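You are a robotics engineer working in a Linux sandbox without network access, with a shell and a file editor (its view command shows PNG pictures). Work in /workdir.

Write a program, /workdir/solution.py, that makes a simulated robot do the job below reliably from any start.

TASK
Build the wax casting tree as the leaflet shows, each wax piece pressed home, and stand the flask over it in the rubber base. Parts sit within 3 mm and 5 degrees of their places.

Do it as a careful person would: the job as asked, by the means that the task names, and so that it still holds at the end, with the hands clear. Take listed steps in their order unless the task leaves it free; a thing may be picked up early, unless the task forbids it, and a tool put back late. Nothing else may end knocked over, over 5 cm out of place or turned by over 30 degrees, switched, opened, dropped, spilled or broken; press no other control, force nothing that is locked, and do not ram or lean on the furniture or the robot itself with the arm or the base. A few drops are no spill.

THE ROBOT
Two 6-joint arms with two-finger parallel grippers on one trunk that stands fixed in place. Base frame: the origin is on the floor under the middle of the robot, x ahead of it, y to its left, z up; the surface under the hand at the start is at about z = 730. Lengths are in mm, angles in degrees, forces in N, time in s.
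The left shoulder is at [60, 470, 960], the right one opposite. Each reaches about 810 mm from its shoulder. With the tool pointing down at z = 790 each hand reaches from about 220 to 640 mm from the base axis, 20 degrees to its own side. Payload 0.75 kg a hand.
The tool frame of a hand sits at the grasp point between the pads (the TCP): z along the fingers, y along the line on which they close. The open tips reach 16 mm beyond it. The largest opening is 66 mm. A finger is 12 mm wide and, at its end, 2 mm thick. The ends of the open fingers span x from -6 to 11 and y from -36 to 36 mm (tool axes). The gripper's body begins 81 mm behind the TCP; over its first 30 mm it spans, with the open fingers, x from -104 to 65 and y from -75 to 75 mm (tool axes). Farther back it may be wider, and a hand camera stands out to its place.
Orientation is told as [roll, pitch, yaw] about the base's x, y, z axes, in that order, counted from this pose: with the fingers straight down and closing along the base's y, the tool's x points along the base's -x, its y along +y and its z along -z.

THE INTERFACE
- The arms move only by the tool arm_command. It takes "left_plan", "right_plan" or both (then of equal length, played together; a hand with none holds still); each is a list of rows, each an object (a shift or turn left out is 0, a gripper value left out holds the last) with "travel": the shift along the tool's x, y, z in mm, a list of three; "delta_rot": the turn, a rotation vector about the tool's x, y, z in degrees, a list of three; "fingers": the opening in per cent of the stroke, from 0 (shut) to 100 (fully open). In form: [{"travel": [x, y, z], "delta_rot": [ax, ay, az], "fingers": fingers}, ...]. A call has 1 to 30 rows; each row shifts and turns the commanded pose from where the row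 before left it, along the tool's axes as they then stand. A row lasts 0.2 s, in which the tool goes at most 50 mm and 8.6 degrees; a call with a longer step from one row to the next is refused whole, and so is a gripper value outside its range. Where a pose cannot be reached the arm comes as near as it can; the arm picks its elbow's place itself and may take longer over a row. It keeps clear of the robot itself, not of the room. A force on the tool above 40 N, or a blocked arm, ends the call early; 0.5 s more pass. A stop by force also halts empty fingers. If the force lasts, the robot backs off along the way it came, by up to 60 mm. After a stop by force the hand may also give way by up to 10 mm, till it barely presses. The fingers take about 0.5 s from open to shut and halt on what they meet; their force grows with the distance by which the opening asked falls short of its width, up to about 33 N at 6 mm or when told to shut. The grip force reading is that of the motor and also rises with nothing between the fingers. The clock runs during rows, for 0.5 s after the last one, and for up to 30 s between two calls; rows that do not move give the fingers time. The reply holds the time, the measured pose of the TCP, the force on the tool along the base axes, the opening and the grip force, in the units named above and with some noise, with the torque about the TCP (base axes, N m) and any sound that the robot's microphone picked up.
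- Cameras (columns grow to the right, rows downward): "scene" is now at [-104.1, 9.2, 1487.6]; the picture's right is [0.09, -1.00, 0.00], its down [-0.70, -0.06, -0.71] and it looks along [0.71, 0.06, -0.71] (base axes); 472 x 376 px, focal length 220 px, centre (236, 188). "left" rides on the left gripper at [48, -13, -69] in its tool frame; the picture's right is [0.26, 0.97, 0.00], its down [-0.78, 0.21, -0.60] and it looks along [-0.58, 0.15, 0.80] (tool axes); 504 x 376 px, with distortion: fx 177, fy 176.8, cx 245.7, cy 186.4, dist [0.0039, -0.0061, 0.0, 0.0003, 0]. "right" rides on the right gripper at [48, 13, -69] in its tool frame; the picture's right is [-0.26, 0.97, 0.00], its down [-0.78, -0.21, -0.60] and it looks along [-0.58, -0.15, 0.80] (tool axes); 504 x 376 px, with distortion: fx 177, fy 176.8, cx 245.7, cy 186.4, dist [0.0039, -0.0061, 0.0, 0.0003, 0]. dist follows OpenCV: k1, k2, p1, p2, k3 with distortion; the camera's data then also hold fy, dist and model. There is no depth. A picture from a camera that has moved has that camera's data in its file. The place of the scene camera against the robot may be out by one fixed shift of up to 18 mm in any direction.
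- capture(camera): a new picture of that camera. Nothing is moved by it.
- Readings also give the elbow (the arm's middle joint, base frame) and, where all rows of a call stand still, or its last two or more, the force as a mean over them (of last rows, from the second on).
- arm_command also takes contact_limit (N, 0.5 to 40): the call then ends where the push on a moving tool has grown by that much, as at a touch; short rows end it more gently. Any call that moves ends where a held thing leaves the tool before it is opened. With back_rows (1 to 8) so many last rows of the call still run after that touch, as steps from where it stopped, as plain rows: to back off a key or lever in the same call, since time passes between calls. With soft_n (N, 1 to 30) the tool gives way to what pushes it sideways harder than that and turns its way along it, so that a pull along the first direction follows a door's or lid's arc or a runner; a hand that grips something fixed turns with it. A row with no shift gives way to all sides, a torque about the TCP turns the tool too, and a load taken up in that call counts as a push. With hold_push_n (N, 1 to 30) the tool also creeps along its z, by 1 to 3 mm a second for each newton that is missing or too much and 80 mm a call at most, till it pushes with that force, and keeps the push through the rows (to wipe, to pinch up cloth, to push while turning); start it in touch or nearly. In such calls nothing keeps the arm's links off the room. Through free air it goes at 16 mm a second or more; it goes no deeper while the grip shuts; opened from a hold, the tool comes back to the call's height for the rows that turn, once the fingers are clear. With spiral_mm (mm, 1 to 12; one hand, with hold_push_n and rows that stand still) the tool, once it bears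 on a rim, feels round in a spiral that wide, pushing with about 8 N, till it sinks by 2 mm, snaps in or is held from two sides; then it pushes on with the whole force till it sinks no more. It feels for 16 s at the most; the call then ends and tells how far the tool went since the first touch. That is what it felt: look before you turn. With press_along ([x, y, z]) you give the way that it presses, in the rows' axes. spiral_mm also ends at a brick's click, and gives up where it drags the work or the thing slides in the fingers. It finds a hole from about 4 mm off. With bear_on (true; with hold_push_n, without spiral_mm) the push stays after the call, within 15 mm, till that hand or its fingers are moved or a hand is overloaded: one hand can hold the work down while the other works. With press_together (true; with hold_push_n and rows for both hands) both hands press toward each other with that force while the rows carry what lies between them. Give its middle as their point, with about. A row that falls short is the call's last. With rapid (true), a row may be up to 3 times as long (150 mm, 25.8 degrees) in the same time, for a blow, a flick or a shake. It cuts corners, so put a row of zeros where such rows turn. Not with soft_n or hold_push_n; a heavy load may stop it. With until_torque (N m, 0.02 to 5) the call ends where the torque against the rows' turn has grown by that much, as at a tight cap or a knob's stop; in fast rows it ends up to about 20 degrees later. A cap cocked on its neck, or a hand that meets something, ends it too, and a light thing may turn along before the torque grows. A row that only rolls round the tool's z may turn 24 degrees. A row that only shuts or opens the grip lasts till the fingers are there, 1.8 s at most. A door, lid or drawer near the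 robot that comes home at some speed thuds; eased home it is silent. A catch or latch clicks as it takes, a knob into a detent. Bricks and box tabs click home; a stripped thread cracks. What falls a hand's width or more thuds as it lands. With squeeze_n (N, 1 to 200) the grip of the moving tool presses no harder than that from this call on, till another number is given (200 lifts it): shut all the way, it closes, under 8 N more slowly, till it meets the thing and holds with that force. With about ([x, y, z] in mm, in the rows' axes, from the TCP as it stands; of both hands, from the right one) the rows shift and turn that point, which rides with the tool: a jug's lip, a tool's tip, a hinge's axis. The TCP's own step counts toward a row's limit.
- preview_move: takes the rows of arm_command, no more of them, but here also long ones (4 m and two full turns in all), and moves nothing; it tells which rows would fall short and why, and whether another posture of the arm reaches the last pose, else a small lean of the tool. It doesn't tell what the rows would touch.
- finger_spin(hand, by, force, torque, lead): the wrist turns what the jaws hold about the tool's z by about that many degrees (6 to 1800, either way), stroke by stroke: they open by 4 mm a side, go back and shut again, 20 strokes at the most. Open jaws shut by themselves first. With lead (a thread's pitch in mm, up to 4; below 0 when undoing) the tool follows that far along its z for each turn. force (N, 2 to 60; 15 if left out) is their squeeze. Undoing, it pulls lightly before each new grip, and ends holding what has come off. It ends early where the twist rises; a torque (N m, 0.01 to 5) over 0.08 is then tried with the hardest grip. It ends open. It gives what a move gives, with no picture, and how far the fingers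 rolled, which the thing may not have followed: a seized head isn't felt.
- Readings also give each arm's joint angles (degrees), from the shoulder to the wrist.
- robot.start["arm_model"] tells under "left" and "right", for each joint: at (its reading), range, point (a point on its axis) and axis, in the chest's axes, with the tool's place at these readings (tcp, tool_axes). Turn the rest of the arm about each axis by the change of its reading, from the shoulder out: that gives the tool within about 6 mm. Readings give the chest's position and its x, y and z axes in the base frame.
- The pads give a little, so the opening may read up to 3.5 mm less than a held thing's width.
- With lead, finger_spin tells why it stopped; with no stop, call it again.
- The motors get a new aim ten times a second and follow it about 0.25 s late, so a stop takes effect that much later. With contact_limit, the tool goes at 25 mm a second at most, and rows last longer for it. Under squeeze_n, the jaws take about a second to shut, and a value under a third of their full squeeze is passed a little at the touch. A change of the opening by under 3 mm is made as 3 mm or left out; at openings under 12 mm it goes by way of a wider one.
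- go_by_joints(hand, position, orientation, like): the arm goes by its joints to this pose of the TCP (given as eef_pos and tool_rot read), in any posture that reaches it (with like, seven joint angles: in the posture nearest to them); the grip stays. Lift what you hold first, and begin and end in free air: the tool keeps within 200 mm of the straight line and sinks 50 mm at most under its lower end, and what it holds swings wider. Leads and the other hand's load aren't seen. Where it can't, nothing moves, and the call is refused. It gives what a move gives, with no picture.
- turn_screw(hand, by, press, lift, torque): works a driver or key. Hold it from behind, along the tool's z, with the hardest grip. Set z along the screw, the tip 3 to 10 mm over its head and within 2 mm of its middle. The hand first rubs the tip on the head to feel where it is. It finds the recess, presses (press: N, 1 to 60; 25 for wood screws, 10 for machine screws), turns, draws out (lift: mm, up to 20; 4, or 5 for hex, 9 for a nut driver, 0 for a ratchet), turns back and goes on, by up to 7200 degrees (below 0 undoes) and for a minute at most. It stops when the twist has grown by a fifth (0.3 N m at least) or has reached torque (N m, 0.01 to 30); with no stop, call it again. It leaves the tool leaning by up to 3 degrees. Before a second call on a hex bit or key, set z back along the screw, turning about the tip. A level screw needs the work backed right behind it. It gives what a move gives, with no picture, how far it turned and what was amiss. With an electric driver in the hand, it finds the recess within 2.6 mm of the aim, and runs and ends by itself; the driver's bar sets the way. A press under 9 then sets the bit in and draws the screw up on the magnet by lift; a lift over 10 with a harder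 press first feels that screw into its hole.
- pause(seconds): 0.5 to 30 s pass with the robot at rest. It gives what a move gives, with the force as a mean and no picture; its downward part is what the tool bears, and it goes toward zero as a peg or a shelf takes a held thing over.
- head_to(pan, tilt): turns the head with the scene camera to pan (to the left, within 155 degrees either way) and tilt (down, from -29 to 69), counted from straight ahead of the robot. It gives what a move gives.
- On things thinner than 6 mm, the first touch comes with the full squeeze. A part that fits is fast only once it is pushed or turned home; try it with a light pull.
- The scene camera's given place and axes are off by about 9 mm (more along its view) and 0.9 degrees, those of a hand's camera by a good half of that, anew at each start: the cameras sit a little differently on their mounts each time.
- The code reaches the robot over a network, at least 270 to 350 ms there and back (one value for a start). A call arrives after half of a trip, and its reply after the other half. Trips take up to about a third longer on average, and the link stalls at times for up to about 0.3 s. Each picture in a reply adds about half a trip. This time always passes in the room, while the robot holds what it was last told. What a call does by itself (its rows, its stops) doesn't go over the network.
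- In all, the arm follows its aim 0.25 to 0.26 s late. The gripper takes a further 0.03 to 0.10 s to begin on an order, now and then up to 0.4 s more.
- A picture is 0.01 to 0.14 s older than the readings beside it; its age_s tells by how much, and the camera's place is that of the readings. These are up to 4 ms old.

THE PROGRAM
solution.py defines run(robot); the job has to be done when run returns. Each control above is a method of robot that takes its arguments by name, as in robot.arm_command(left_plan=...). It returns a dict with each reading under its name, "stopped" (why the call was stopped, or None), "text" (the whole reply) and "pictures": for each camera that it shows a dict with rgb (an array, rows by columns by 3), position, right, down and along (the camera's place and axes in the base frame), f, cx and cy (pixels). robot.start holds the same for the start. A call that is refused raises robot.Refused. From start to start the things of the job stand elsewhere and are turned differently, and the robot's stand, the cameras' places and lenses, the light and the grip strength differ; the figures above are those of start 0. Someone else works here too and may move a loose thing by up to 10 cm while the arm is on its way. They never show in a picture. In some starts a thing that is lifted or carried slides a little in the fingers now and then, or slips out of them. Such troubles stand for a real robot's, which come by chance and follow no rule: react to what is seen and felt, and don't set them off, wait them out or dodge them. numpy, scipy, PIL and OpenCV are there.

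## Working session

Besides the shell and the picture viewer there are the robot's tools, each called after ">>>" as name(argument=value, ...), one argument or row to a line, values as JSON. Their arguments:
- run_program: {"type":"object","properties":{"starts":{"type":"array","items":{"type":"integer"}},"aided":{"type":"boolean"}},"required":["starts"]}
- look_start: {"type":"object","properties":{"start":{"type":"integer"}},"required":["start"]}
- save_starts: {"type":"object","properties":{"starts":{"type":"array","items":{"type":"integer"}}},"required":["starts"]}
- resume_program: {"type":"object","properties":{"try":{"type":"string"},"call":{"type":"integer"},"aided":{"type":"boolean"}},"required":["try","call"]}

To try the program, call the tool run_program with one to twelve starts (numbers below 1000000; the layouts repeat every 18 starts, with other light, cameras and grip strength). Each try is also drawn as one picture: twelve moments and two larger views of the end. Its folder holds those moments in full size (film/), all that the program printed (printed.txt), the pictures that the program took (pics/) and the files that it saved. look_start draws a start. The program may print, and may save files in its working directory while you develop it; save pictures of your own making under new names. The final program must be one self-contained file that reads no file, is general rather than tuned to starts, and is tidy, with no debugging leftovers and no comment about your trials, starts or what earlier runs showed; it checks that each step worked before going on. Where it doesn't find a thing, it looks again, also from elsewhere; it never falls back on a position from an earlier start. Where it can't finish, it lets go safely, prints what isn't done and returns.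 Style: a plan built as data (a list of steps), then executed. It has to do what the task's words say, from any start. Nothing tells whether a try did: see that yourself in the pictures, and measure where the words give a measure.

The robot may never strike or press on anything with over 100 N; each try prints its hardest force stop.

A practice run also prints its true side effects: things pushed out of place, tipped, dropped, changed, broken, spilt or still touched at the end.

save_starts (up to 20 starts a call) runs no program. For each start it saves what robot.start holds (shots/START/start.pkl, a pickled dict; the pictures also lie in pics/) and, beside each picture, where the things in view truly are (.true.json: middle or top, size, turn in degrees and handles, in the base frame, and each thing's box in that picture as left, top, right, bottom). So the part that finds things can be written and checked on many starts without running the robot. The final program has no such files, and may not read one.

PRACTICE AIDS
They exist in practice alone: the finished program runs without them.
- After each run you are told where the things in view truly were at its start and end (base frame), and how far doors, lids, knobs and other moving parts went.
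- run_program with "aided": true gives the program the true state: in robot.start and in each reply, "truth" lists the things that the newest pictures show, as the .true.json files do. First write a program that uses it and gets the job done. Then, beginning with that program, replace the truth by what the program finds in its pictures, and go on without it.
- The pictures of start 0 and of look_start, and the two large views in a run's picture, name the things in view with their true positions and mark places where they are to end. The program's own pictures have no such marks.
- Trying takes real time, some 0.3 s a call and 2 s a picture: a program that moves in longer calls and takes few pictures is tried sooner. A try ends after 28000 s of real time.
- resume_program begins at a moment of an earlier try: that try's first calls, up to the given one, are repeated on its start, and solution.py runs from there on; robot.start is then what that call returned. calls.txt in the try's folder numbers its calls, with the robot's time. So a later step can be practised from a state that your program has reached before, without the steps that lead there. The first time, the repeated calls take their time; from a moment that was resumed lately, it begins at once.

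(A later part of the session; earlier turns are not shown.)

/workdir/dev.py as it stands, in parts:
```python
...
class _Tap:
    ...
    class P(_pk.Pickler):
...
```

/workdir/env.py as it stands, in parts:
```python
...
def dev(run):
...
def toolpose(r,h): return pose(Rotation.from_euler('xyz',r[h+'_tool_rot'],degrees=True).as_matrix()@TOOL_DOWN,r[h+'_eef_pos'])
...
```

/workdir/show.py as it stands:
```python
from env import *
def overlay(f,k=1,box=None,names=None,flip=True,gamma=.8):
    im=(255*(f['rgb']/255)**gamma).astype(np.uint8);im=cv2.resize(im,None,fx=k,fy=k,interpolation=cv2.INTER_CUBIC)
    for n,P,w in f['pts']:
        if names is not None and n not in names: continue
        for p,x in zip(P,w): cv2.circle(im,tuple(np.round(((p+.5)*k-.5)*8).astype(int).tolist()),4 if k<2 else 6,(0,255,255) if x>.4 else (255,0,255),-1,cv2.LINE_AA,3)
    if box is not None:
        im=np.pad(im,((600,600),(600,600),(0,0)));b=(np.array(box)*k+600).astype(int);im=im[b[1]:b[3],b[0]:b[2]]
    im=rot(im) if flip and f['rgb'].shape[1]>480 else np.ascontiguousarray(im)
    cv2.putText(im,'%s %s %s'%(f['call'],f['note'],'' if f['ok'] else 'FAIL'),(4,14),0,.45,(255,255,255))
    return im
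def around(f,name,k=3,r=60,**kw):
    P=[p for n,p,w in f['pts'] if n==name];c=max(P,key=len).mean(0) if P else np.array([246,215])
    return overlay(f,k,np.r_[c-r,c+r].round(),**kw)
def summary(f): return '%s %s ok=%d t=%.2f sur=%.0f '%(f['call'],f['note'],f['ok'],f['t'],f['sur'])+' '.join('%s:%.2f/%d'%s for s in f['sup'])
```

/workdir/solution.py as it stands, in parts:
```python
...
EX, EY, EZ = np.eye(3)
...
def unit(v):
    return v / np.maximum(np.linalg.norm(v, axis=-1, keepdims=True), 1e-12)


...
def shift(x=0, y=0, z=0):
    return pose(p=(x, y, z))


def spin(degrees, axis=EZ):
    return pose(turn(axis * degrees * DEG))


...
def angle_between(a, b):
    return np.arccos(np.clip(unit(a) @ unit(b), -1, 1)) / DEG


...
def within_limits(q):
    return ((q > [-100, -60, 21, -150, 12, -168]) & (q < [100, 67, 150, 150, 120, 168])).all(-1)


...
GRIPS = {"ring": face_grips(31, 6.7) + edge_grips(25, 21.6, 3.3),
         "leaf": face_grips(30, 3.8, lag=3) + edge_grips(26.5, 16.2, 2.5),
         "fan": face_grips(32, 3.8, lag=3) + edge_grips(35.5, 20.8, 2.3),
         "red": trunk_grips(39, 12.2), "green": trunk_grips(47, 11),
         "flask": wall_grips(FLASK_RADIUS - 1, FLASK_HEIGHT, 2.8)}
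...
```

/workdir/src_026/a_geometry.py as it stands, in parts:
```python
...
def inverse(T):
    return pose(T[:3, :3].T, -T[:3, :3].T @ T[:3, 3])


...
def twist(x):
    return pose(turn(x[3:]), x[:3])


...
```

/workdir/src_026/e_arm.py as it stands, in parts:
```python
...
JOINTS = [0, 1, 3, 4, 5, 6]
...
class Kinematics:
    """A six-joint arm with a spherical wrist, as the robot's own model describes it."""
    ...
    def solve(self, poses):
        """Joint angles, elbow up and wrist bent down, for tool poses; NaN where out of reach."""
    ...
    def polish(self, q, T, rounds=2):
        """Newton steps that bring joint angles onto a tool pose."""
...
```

View /workdir/v/a.png

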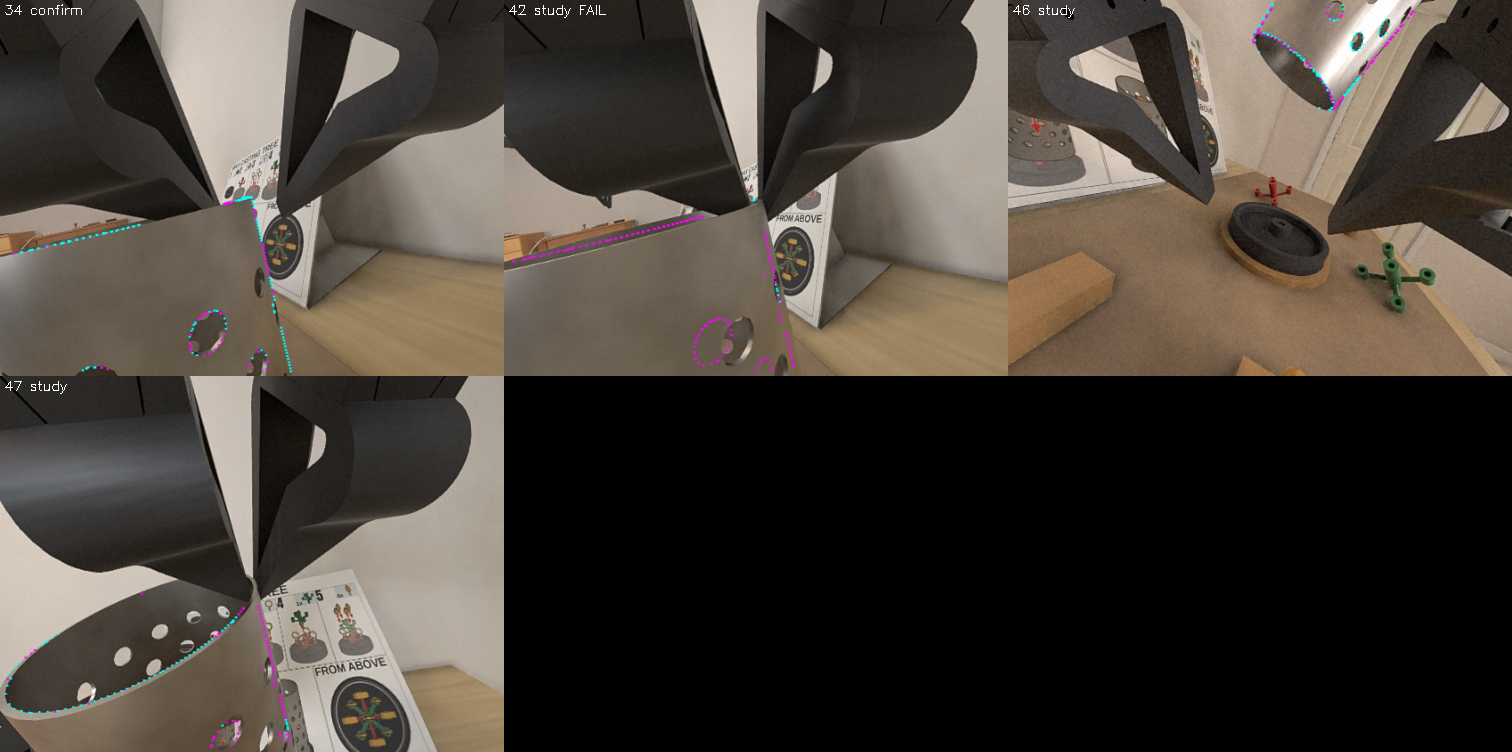

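View /workdir/runs/031_start24/film.png

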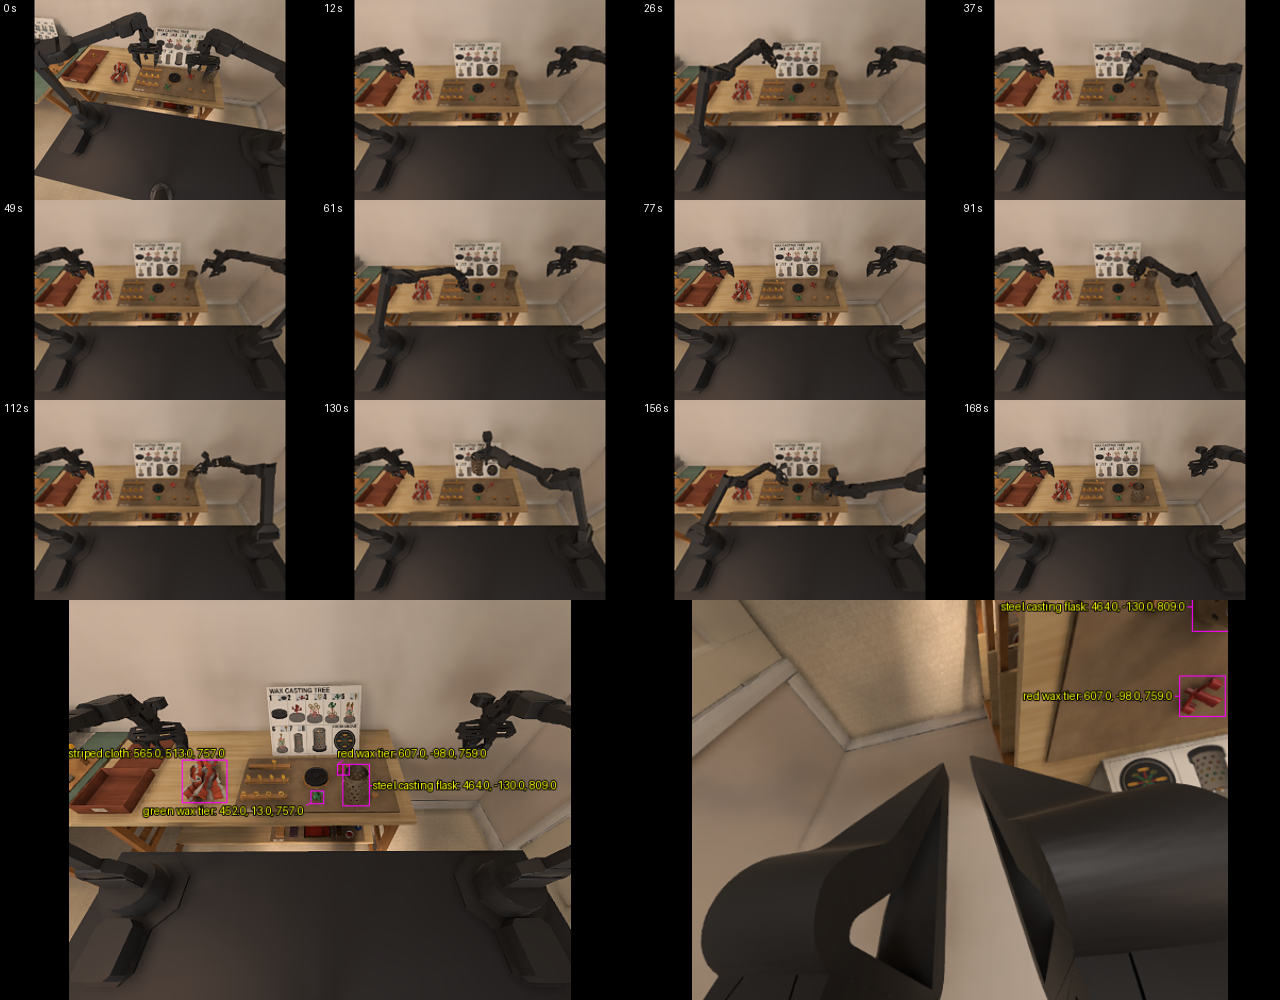

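```bash
cd /workdir && export OMP_NUM_THREADS=1 OPENBLAS_NUM_THREADS=1 && cat > t75.py <<'E'
from show import *
D=dev('031_start24');h='right'
S=D['log'][0][2];K=Kinematics(S['arm_model'][h],np.array(S['chest position']));C=toolpose(S,h)
f=[f for f in D['fits'] if f['call']==42][0];P=dict(f['poses'])
r=D['log'][41][2];hold=inverse(toolpose(r,h))@P['flask']
print('red',P['red'][:3,3],'base',P['base'][:3,3])
for i,(n,k,r) in enumerate(D['log']):
    if n!='arm_command' or h+'_plan' not in k: continue
    for row in k[h+'_plan']:
        C=C@twist(np.r_[np.round(row.get('travel',[0]*3),1),np.radians(row.get('delta_rot',[0]*3))])
        if i in (41,43,44): print(i,K.polish(K.solve(C)[0],C).round(1),'foot',(C@hold)[:3,3].round(0))
    if i in (40,41,43,44): print('   read',np.array(r[h+'_joint angles'])[JOINTS],(toolpose(r,h)@hold)[:3,3].round(0),r['time_s'])
for i,(n,k,r) in enumerate(D['log']):
    for t in r.get('truth',[]):
        if 'red wax' in str(t.get('name')) : print(i,r.get('time_s'),{k:v for k,v in t.items() if k in('middle','turned','turn','size')})
E
python3 t75.py
```

```text
red [ 607.51 -108.45  740.28] base [575.43  22.35 739.73]
   read [  3.3  47.7  66.1  64.   58.8 -96. ] [ 616. -257.  741.] 117.5
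41 [  3.4  44.7  65.1  63.4  59.2 -94.9] foot [ 627. -255.  777.]
41 [  3.4  44.4  64.9  63.2  59.4 -94.5] foot [ 627. -255.  780.]
41 [  3.4  44.1  64.8  62.9  59.6 -94. ] foot [ 627. -255.  784.]
41 [  3.4  43.7  64.7  62.7  59.8 -93.5] foot [ 627. -255.  787.]
41 [  3.4  43.4  64.5  62.4  60.1 -93.1] foot [ 626. -255.  791.]
41 [  3.4  43.1  64.4  62.2  60.3 -92.6] foot [ 626. -255.  794.]
41 [  3.4  42.9  64.2  61.9  60.5 -92.1] foot [ 626. -255.  798.]
41 [  3.4  42.9  64.2  61.9  60.5 -92.1] foot [ 626. -255.  798.]
41 [  3.3  44.4  64.6  62.1  60.3 -92.3] foot [ 621. -257.  781.]
41 [  3.3  44.4  64.6  62.1  60.3 -92.3] foot [ 621. -257.  781.]
41 [  3.3  44.4  64.6  62.1  60.3 -92.3] foot [ 621. -257.  781.]
   read [  3.4  45.9  65.   62.3  60.5 -93.1] [ 614. -257.  763.] 120.7
43 [  3.3  43.4  64.6  62.1  60.4 -92.4] foot [ 624. -256.  790.]
43 [  3.3  42.5  64.6  62.1  60.5 -92.4] foot [ 626. -256.  800.]
43 [  3.3  41.   64.6  62.2  60.5 -92.4] foot [ 630. -255.  815.]
43 [  3.4  40.2  64.6  62.2  60.5 -92.4] foot [ 632. -255.  823.]
43 [  4.2  40.1  63.8  60.6  60.2 -90.1] foot [ 629. -251.  824.]
43 [  5.   40.1  63.5  58.8  60.  -87.6] foot [ 624. -248.  822.]
43 [  5.9  40.   63.2  56.7  59.8 -84.7] foot [ 618. -245.  821.]
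43 [  6.9  39.9  62.8  54.3  59.4 -81.2] foot [ 612. -241.  819.]
43 [  8.3  39.8  62.3  51.3  59.  -77. ] foot [ 604. -237.  818.]
43 [  9.8  39.6  61.7  47.8  58.6 -72. ] foot [ 596. -232.  816.]
43 [ 11.7  39.5  61.1  43.7  58.1 -66.1] foot [ 588. -226.  816.]
43 [ 13.7  39.3  60.3  39.   57.4 -59.4] foot [ 580. -219.  816.]
43 [ 16.1  39.1  59.5  33.7  56.7 -52. ] foot [ 573. -211.  817.]
43 [ 18.6  38.8  58.5  28.   56.  -43.9] foot [ 567. -202.  819.]
43 [ 21.3  38.6  57.5  22.   55.2 -35.3] foot [ 563. -190.  823.]
43 [ 24.1  38.3  56.5  15.7  54.4 -26.3] foot [ 561. -177.  828.]
43 [ 26.9  38.1  55.5   9.3  53.6 -17.3] foot [ 561. -161.  835.]
43 [29.7 37.8 54.4  3.  52.7 -8.4] foot [ 563. -144.  843.]
43 [32.4 37.6 53.4 -3.  52.   0.3] foot [ 566. -126.  853.]
43 [34.9 37.3 52.5 -8.8 51.2  8.4] foot [ 569. -106.  864.]
43 [ 37.3  37.1  51.7 -14.   50.5  15.9] foot [573. -87. 876.]
43 [ 39.4  36.9  50.9 -18.7  49.9  22.6] foot [576. -69. 888.]
43 [ 41.2  36.7  50.2 -22.9  49.4  28.5] foot [579. -52. 900.]
43 [ 42.8  36.6  49.7 -26.4  48.9  33.6] foot [581. -37. 911.]
43 [ 44.1  36.4  49.2 -29.4  48.6  37.8] foot [582. -24. 921.]
43 [ 45.2  36.3  48.8 -31.8  48.3  41.3] foot [583. -13. 930.]
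43 [ 46.1  36.2  48.5 -33.9  48.   44.3] foot [583.  -4. 938.]
43 [ 46.9  36.2  48.2 -35.7  47.8  46.8] foot [583.   4. 945.]
43 [ 47.6  36.1  47.9 -37.3  47.6  49.1] foot [583.  12. 952.]
43 [ 47.5  39.3  47.9 -37.3  47.6  49.1] foot [583.  10. 913.]
   read [ 47.4  39.2  48.3 -36.3  48.   48.2] [579.   7. 907.] 130.0
44 [ 47.5  40.8  47.9 -37.3  47.6  49.1] foot [582.   9. 895.]
44 [ 47.5  41.5  47.9 -37.3  47.6  49.1] foot [581.   8. 885.]
44 [ 47.5  41.5  47.9 -37.3  47.6  49.1] foot [581.   8. 885.]
44 [ 47.4  40.6  48.3 -37.1  47.8  48.9] foot [581.   6. 892.]
44 [ 47.4  40.6  48.3 -37.1  47.8  48.9] foot [581.   6. 892.]
44 [ 47.4  40.6  48.3 -37.1  47.8  48.9] foot [581.   6. 892.]
   read [ 47.4  41.2  48.4 -36.3  47.9  48. ] [577.   6. 883.] 132.2
0 0.0 {'size': [64.0, 64.0, 46.0]}
1 2.4 {'size': [64.0, 64.0, 46.0]}
2 None {'size': [64.0, 64.0, 46.0]}
3 7.2 {'size': [64.0, 64.0, 46.0]}
4 11.9 {'size': [64.0, 64.0, 46.0]}
5 None {'size': [64.0, 64.0, 46.0]}
6 19.5 {'size': [64.0, 64.0, 46.0]}
7 None {'size': [64.0, 64.0, 46.0]}
8 25.5 {'size': [64.0, 64.0, 46.0]}
9 None {'size': [64.0, 64.0, 46.0]}
10 31.9 {'size': [64.0, 64.0, 46.0]}
11 None {'size': [64.0, 64.0, 46.0]}
12 37.2 {'size': [64.0, 64.0, 46.0]}
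13 42.4 {'size': [64.0, 64.0, 46.0]}
14 None {'size': [64.0, 64.0, 46.0]}
15 49.4 {'size': [64.0, 64.0, 46.0]}
16 None {'size': [64.0, 64.0, 46.0]}
17 53.9 {'size': [64.0, 64.0, 46.0]}
18 None {'size': [64.0, 64.0, 46.0]}
19 60.8 {'size': [64.0, 64.0, 46.0]}
20 None {'size': [64.0, 64.0, 46.0]}
21 68.0 {'size': [64.0, 64.0, 46.0]}
22 None {'size': [64.0, 64.0, 46.0]}
23 77.0 {'size': [64.0, 64.0, 46.0]}
24 None {'size': [64.0, 64.0, 46.0]}
25 84.7 {'size': [64.0, 64.0, 46.0]}
26 None {'size': [64.0, 64.0, 46.0]}
27 91.1 {'size': [64.0, 64.0, 46.0]}
28 None {'size': [64.0, 64.0, 46.0]}
29 99.1 {'size': [64.0, 64.0, 46.0]}
30 None {'size': [64.0, 64.0, 46.0]}
31 103.0 {'size': [64.0, 64.0, 46.0]}
32 None {'size': [64.0, 64.0, 46.0]}
33 106.7 {'size': [64.0, 64.0, 46.0]}
34 None {'size': [64.0, 64.0, 46.0]}
35 109.4 {'size': [64.0, 64.0, 46.0]}
36 110.8 {'size': [64.0, 64.0, 46.0]}
37 112.4 {'size': [64.0, 64.0, 46.0]}
38 113.9 {'size': [64.0, 64.0, 46.0]}
39 115.4 {'size': [64.0, 64.0, 46.0]}
40 117.5 {'size': [64.0, 64.0, 46.0]}
41 120.7 {'size': [64.0, 64.0, 46.0]}
42 None {'size': [64.0, 64.0, 46.0]}
43 130.0 {'size': [64.0, 64.0, 46.0]}
44 132.2 {'size': [64.0, 64.0, 46.0]}
45 138.3 {'size': [64.0, 64.0, 46.0]}
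46 None {'size': [64.0, 64.0, 46.0]}
47 None {'size': [64.0, 64.0, 46.0]}
48 145.8 {'size': [64.0, 64.0, 46.0]}
49 149.4 {'size': [64.0, 64.0, 46.0]}
50 151.3 {'size': [64.0, 64.0, 46.0]}
51 153.2 {'size': [64.0, 64.0, 46.0]}
52 156.3 {'size': [64.0, 64.0, 46.0]}
53 162.0 {'size': [64.0, 64.0, 46.0]}
54 167.7 {'size': [64.0, 64.0, 46.0]}
```

```bash
cd /workdir && export OMP_NUM_THREADS=1 OPENBLAS_NUM_THREADS=1 && for r in 028_start24 029_start24 030_start24 031_start24; do grep -A4 "^def wall_grips" runs/$r/solution.py | tail -4; done; cat > t76.py <<'E'
from show import *
D=dev('031_start24');h='right'
S=D['log'][0][2];K=Kinematics(S['arm_model'][h],np.array(S['chest position']))
print(np.linalg.norm(K.upper),np.linalg.norm(K.fore),K.wrist)
for base in [(570,20),(470,70),(470,20),(470,-30)]:
  print(base)
  u=unit((np.r_[base,0]-K.shoulder)*[1,1,0])
  for tilt in (10,20,30,40,48,55):
    G=[g for g in GRIPS['flask'] if abs(angle_between(-g.hold[:3,2],EZ)-tilt)<1]
    H=np.array([g.hold for g in G]);out=[]
    q=K.solve(shift(*base,747+48)@H);ok=within_limits(q);e=np.where(ok,q[:,2],-1);i=e.argmax()
    for rise,ln in ((0,0),(48,0),(48,4),(70,8),(95,0),(95,14),(140,0),(165,10),(165,20)):
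        q=K.solve(shift(*base,747+rise)@spin(-ln,np.cross(EZ,u))@H[i])[0];out.append('%d/%d:%3.0f,%3.0f'%(rise,ln,q[1],q[2]))
    print('  tilt',tilt,' '.join(out),K.solve(shift(*base,747)@H[i])[0].round())
E
python3 t76.py; cat fake.py; cat t40.py
```

```text
    return [Grip(spin(angle) @ shift(radius, 0, top - 9 + tilt / 12) @ spin(side), tilt, width, 28,
                 abs(tilt - 20) / 5, (4, 50, 50), bite=9)
            for angle, side, tilt in box(range(0, 360, 15), (-90, 90), range(0, 55, 10))]

    return [Grip(spin(angle) @ shift(radius, 0, top - 9 + tilt / 12) @ spin(side), tilt, width, 28,
                 abs(tilt - 20) / 5, (4, 50, 50), bite=9)
            for angle, side, tilt in box(range(0, 360, 15), (-90, 90), range(0, 55, 10))]

    return [Grip(spin(angle) @ shift(radius, 0, top - 9 + tilt / 12) @ spin(side), tilt, width, 28,
                 abs(tilt - 20) / 5, (4, 50, 50), bite=9)
            for angle, side, tilt in box(range(0, 360, 15), (-90, 90), (0, 10, 20, 30, 40, 48, 55))]

    return [Grip(spin(angle) @ shift(radius, 0, top - 9 + tilt / 12) @ spin(side), tilt, width, 28,
                 abs(tilt - 20) / 5, (4, 50, 50), bite=9)
            for angle, side, tilt in box(range(0, 360, 15), (-90, 90), (0, 10, 20, 30, 40, 48, 55))]

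305.83520072091113 299.95151275121316 [  -0.09   -0.02 -199.71]
(570, 20)
  tilt 10 0/0:nan,nan 48/0:nan,nan 48/4:nan,nan 70/8:nan,nan 95/0:nan,nan 95/14:nan,nan 140/0:nan,nan 165/10:nan,nan 165/20:nan,nan [nan nan nan nan nan nan]
  tilt 20 0/0:nan,nan 48/0:nan,nan 48/4:nan,nan 70/8:nan,nan 95/0:nan,nan 95/14:nan,nan 140/0:nan,nan 165/10:nan,nan 165/20:nan,nan [nan nan nan nan nan nan]
  tilt 30 0/0:nan,nan 48/0:nan,nan 48/4:nan,nan 70/8:nan,nan 95/0:nan,nan 95/14:nan,nan 140/0:nan,nan 165/10:nan,nan 165/20:nan,nan [nan nan nan nan nan nan]
  tilt 40 0/0: 53, 47 48/0: 51, 42 48/4: 45, 55 70/8: 40, 63 95/0: 52, 31 95/14: 33, 73 140/0:nan,nan 165/10: 35, 54 165/20: 26, 76 [ 44.  53.  47.  15.  42. -23.]
  tilt 48 0/0: 48, 59 48/0: 45, 56 48/4: 42, 65 70/8: 37, 71 95/0: 44, 50 95/14: 32, 80 140/0: 44, 41 165/10: 31, 65 165/20: 25, 83 [ 44.  48.  59.  26.  28. -35.]
  tilt 55 0/0: 47, 67 48/0: 43, 64 48/4: 40, 72 70/8: 36, 77 95/0: 40, 60 95/14: 32, 85 140/0: 39, 54 165/10: 29, 72 165/20: 25, 88 [ 44.  47.  67. -42.  17.  49.]
(470, 70)
  tilt 10 0/0:nan,nan 48/0:nan,nan 48/4:nan,nan 70/8:nan,nan 95/0:nan,nan 95/14:nan,nan 140/0:nan,nan 165/10:nan,nan 165/20:nan,nan [nan nan nan nan nan nan]
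  tilt 20 0/0:nan,nan 48/0:nan,nan 48/4:nan,nan 70/8:nan,nan 95/0:nan,nan 95/14:nan,nan 140/0:nan,nan 165/10:nan,nan 165/20:nan,nan [nan nan nan nan nan nan]
  tilt 30 0/0: 51, 46 48/0: 50, 39 48/4: 43, 54 70/8: 38, 62 95/0: 53, 25 95/14: 31, 73 140/0:nan,nan 165/10: 34, 51 165/20: 23, 76 [ 53.  51.  46. -14.  55.  28.]
  tilt 40 0/0: 45, 62 48/0: 42, 58 48/4: 38, 67 70/8: 33, 74 95/0: 41, 51 95/14: 28, 82 140/0: 41, 42 165/10: 28, 66 165/20: 20, 85 [ 52.  45.  62.  24.  38. -38.]
  tilt 48 0/0: 42, 71 48/0: 39, 68 48/4: 36, 76 70/8: 32, 81 95/0: 36, 63 95/14: 27, 89 140/0: 35, 56 165/10: 25, 75 165/20: 19, 91 [ 51.  42.  71.  41.  27. -55.]
  tilt 55 0/0: 41, 77 48/0: 37, 75 48/4: 35, 81 70/8: 31, 86 95/0: 34, 71 95/14: 27, 93 140/0: 32, 66 165/10: 24, 81 165/20: 20, 95 [ 51.  41.  77. -34.   8.  36.]
(470, 20)
  tilt 10 0/0:nan,nan 48/0:nan,nan 48/4:nan,nan 70/8:nan,nan 95/0:nan,nan 95/14:nan,nan 140/0:nan,nan 165/10:nan,nan 165/20:nan,nan [nan nan nan nan nan nan]
  tilt 20 0/0: 48, 51 48/0: 47, 43 48/4: 40, 57 70/8: 34, 65 95/0: 48, 31 95/14: 27, 75 140/0:nan,nan 165/10: 31, 53 165/20: 19, 77 [ 50.  48.  51. -13.  66.  39.]
  tilt 30 0/0: 41, 66 48/0: 39, 61 48/4: 34, 70 70/8: 29, 76 95/0: 37, 54 95/14: 23, 85 140/0: 38, 44 165/10: 24, 67 165/20: 15, 87 [ 50.  41.  66.  17.  47. -34.]
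  tilt 40 0/0: 37, 77 48/0: 33, 74 48/4: 30, 81 70/8: 26, 87 95/0: 31, 68 95/14: 21, 94 140/0: 30, 62 165/10: 19, 79 165/20: 13, 96 [ 51.  37.  77. -26.  30.  39.]
  tilt 48 0/0: 35, 85 48/0: 31, 82 48/4: 29, 88 70/8: 25, 93 95/0: 28, 78 95/14: 20,100 140/0: 26, 72 165/10: 17, 87 165/20: 13,102 [ 51.  35.  85. -49.  21.  61.]
  tilt 55 0/0: 35, 90 48/0: 30, 88 48/4: 28, 93 70/8: 25, 98 95/0: 26, 84 95/14: 21,104 140/0: 24, 79 165/10: 16, 93 165/20: 13,105 [ 52.  35.  90. -82.  18.  94.]
(470, -30)
  tilt 10 0/0: 44, 56 48/0: 43, 49 48/4: 37, 61 70/8: 31, 68 95/0: 44, 38 95/14: 23, 78 140/0:nan,nan 165/10: 28, 56 165/20: 15, 79 [ 47.  44.  56.   9.  75. -60.]
  tilt 20 0/0: 38, 68 48/0: 36, 63 48/4: 31, 72 70/8: 26, 78 95/0: 35, 55 95/14: 19, 87 140/0: 36, 45 165/10: 22, 68 165/20: 11, 88 [ 47.  38.  68. -12.  57.  37.]
  tilt 30 0/0: 34, 79 48/0: 30, 75 48/4: 27, 83 70/8: 22, 88 95/0: 28, 69 95/14: 16, 96 140/0: 28, 62 165/10: 16, 79 165/20:  8, 97 [ 46.  34.  79.  21.  43. -42.]
  tilt 40 0/0: 30, 89 48/0: 26, 86 48/4: 24, 93 70/8: 19, 97 95/0: 23, 81 95/14: 14,104 140/0: 22, 75 165/10: 12, 90 165/20:  6,105 [ 47.  30.  89. -27.  24.  37.]
  tilt 48 0/0: 29, 96 48/0: 24, 93 48/4: 22, 99 70/8: 19,103 95/0: 21, 89 95/14: 14,109 140/0: 18, 84 165/10: 10, 97 165/20:  6,111 [ 47.  29.  96. -57.  15.  67.]
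  tilt 55 0/0: 29,101 48/0: 24, 99 48/4: 22,104 70/8: 19,108 95/0: 19, 95 95/14: 15,113 140/0: 16, 91 165/10:  9,102 165/20:  7,115 [  48.   29.  101. -101.   15.  112.]
# offline stand-in for the robot: kinematics + friction bands only, no pictures
from env import *
from tools import load
class Fake:
    class Refused(Exception): pass
    def __init__(s,n):
        s.start=S=load(n);s.K={h:Kinematics(S['arm_model'][h],np.array(S['chest position'])) for h in('left','right')}
        s.C={h:toolpose(S,h) for h in s.K};s.q={h:s.K[h].polish(np.array(S[h+'_joint angles'])[JOINTS],s.C[h]) for h in s.K};s.c={h:s.q[h].copy() for h in s.K}
        s.gap={h:66. for h in s.K};s.t=0;s.calls=s.pics=0;s.W=None;s.width=lambda h:0;s.after=lambda h:None
        s.mount={h:inverse(s.C[h])@picture_pose(S['pictures'][h]) for h in s.K};s.worst=(99,)
    def reply(s):
        r={'stopped':None,'text':'','time_s':s.t}
        for h,K in s.K.items():
            T,P,A=K.chain(s.q[h]);r[h+'_eef_pos']=T[:3,3];r[h+'_tool_rot']=Rotation.from_matrix(T[:3,:3]@TOOL_DOWN.T).as_euler('xyz',degrees=True)
            a=np.zeros(7);a[JOINTS]=s.q[h];r[h+'_joint angles']=a;r[h+'_finger_gap']=s.gap[h];r[h+'_grasp_force']=0
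            w=np.linalg.solve(np.c_[np.cross(A,P[4]-P)/1000,A],-FRICTION_SHOWN*STIFFNESS*(s.c[h]-s.q[h]));r[h+'_force']=w[:3];r[h+'_torque']=w[3:]
        return r
    def arm_command(s,left_plan=None,right_plan=None,**k):
        h='left' if left_plan else 'right';rows=left_plan or right_plan;assert len(rows)<=30;K=s.K[h]
        for row in rows:
            tv,dr=np.array(row.get('travel',[0]*3)),np.array(row.get('delta_rot',[0]*3));assert np.linalg.norm(tv)<=50 and np.linalg.norm(dr)<=8.6
            s.C[h]=s.C[h]@twist(np.r_[tv,dr*DEG]);s.c[h]=K.polish(s.c[h],s.C[h],4);s.q[h]=np.clip(s.q[h],s.c[h]-BAND[1],s.c[h]-BAND[0])
            if 'fingers' in row: s.gap[h]=max(row['fingers']*.66,s.width(h) if row['fingers']<5 else 0)
        dt=len(rows)*.2+.9;s.t+=dt;s.calls+=1;s.q[h]=s.c[h]+(s.q[h]-s.c[h])*np.exp(-1.5/CREEP)
        r=s.reply();r['heard']=s.after(h);return r
    def pause(s,seconds): s.t+=seconds;return s.reply()
    def head_to(s,**k): return s.reply()
    def capture(s,camera):
        s.pics+=1;s.t+=1;p=dict(s.start['pictures'][camera])
        if camera!='scene':
            T=s.K[camera].forward(s.q[camera])@s.mount[camera];p.update(position=T[:3,3],right=T[:3,0],down=T[:3,1],along=T[:3,2])
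        return {'pictures':{camera:p}}
from fake import *
import fake,env
LAY={0:((470,70),(-103,-5,-173),(96,-51,56),(18,-157)),1:((420,-80),(-130,-103,120,28),(-51,-270,89),(42,-158)),3:((420,-80),(-70,-114,-6),(-80,-340,102,54),(74,-167)),4:((520,-180),(46,-295,86),(50,-144,179),(-174,9)),5:((470,70),(-80,-260,90,38),(-172,-56,86),(11,-299)),6:((570,20),(31,-131,17),(-128,48,78),(39,-280)),7:((570,-30),(-174,-216,-170),(-162,15,-52),(-3,-260)),8:((470,-30),(-156,-174,-125),(-173,-10,145),(9,-221)),9:((470,-80),(-161,-273,-53),(-156,-28,178),(-5,-239)),10:((470,20),(-202,-150,38,38),(-109,14,130),(30,-285)),11:((520,-130),(-46,-290,52),(61,-235,-1),(-158,19)),12:((470,-30),(-137,29,-168),(-19,-321,-56),(-6,-177)),13:((420,20),(-120,-277,146,28),(40,-308,161),(31,-133)),14:((420,-30),(-121,-203,-68),(-116,-11,33),(69,-280)),15:((470,-130),(-29,-240,153),(107,-80,137),(-133,-20)),16:((470,-80),(102,37,-169),(-136,-284,-116),(-11,-285)),17:((470,20),(-127,-351,-129,38),(-85,-199,-81),(13,-303))}
G=env.__dict__;G['FLASK_WEIGHT']=0
def fit(s,wanted,scene,rng,needed=()):
    for b in wanted: b.support,b.samples,b.footing=.8,100,1
    return True
View.fit=fit
def trial(n,verbose=True):
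    r=Fake(n);W=World(r);b,red,green,fl=LAY[n];W.board.T=shift(*b,739)
    for body,p in((W.red,red),(W.green,green),(W.flask,(*fl,0))):
        T=spin(p[2])@spin(p[3] if len(p)>3 else 0,unit(np.array([1,1.,0])) if body is W.red else EX);body.T=shift(p[0],p[1],-carry(T,body.shape.corners)[:,2].min()-(9 if p[0]<-190 or p[1]<-335 else 0))@T
    W.things=[W.board,W.base]+[x for v in W.stock.values() for x in v];W.fixtures+=[W.body(k,W.board,np.eye(4)) for k in('table','leaflet')]
    cur={};log=[]
    def wrap_(name,f):
        o=G[name];G[name]=lambda *a,**k:f(o,*a,**k);return o
    def shut(o,arm,body,grip): r.width=lambda h:grip.width;return o(arm,body,grip)
    def ins(o,world,m):
        cur['m']=m;g=m.grip;q=m.arm.exact(m.seat.world()@spin(m.turn)@g.hold)
        log.append('%s%s t%d%s s%.0f b%.0f%s'%(m.arm.name[0].upper(),m.body.name,angle_between(-g.hold[:3,2],EZ)+.5,' k%d'%g.askew if g.askew else ' EDGE' if g.width>15 else '',q[1],q[4],' RELAY' if m.seat.parent is W.board else ''));return o(world,m)
    def obs(o,world,arm,seat):
        ok=o(world,arm,seat);log[-1]+=' o%d'%np.linalg.norm(world.other(arm).camera.position-seat.world()[:3,3]) if ok else ' NOOBS';return ok
    def ent(o,m):
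        if m.seat.snaps: return o(m)
        m.arm.slide(m.goal(0))
    old={k:wrap_(k,f) for k,f in(('enter',ent),('shut_on',shut),('insert',ins),('post_observer',obs))}
    def after(h):
        m=cur.get('m')
        if m and m.arm.held and m.arm.name==h:
            T=r.K[h].forward(r.q[h])@m.body.T;p=carry(inverse(m.seat.world()),T[:3,3])
            if p[2]<1 and np.hypot(*p[:2])<15: return 'snap'
    r.after=after;t0=time.time();clear_hands(W)
    try:
        for what,act,args in make_plan(W)[2:]:
            act(W,*args)
            if act in (G['take_stance'],G['turn_tree']): log.append('TURN %.0f'%heading(W.base.T))
    except Trouble as e:
        log.append('FAIL '+what+': '+str(e))
    G.update(old);print(n,'cpu %.0f sim %.0f calls %d pics %d'%(time.time()-t0,r.t,r.calls,r.pics),'; '.join(log),flush=True)
if __name__=='__main__':
    for n in sys.argv[1:]: trial(int(n))
```

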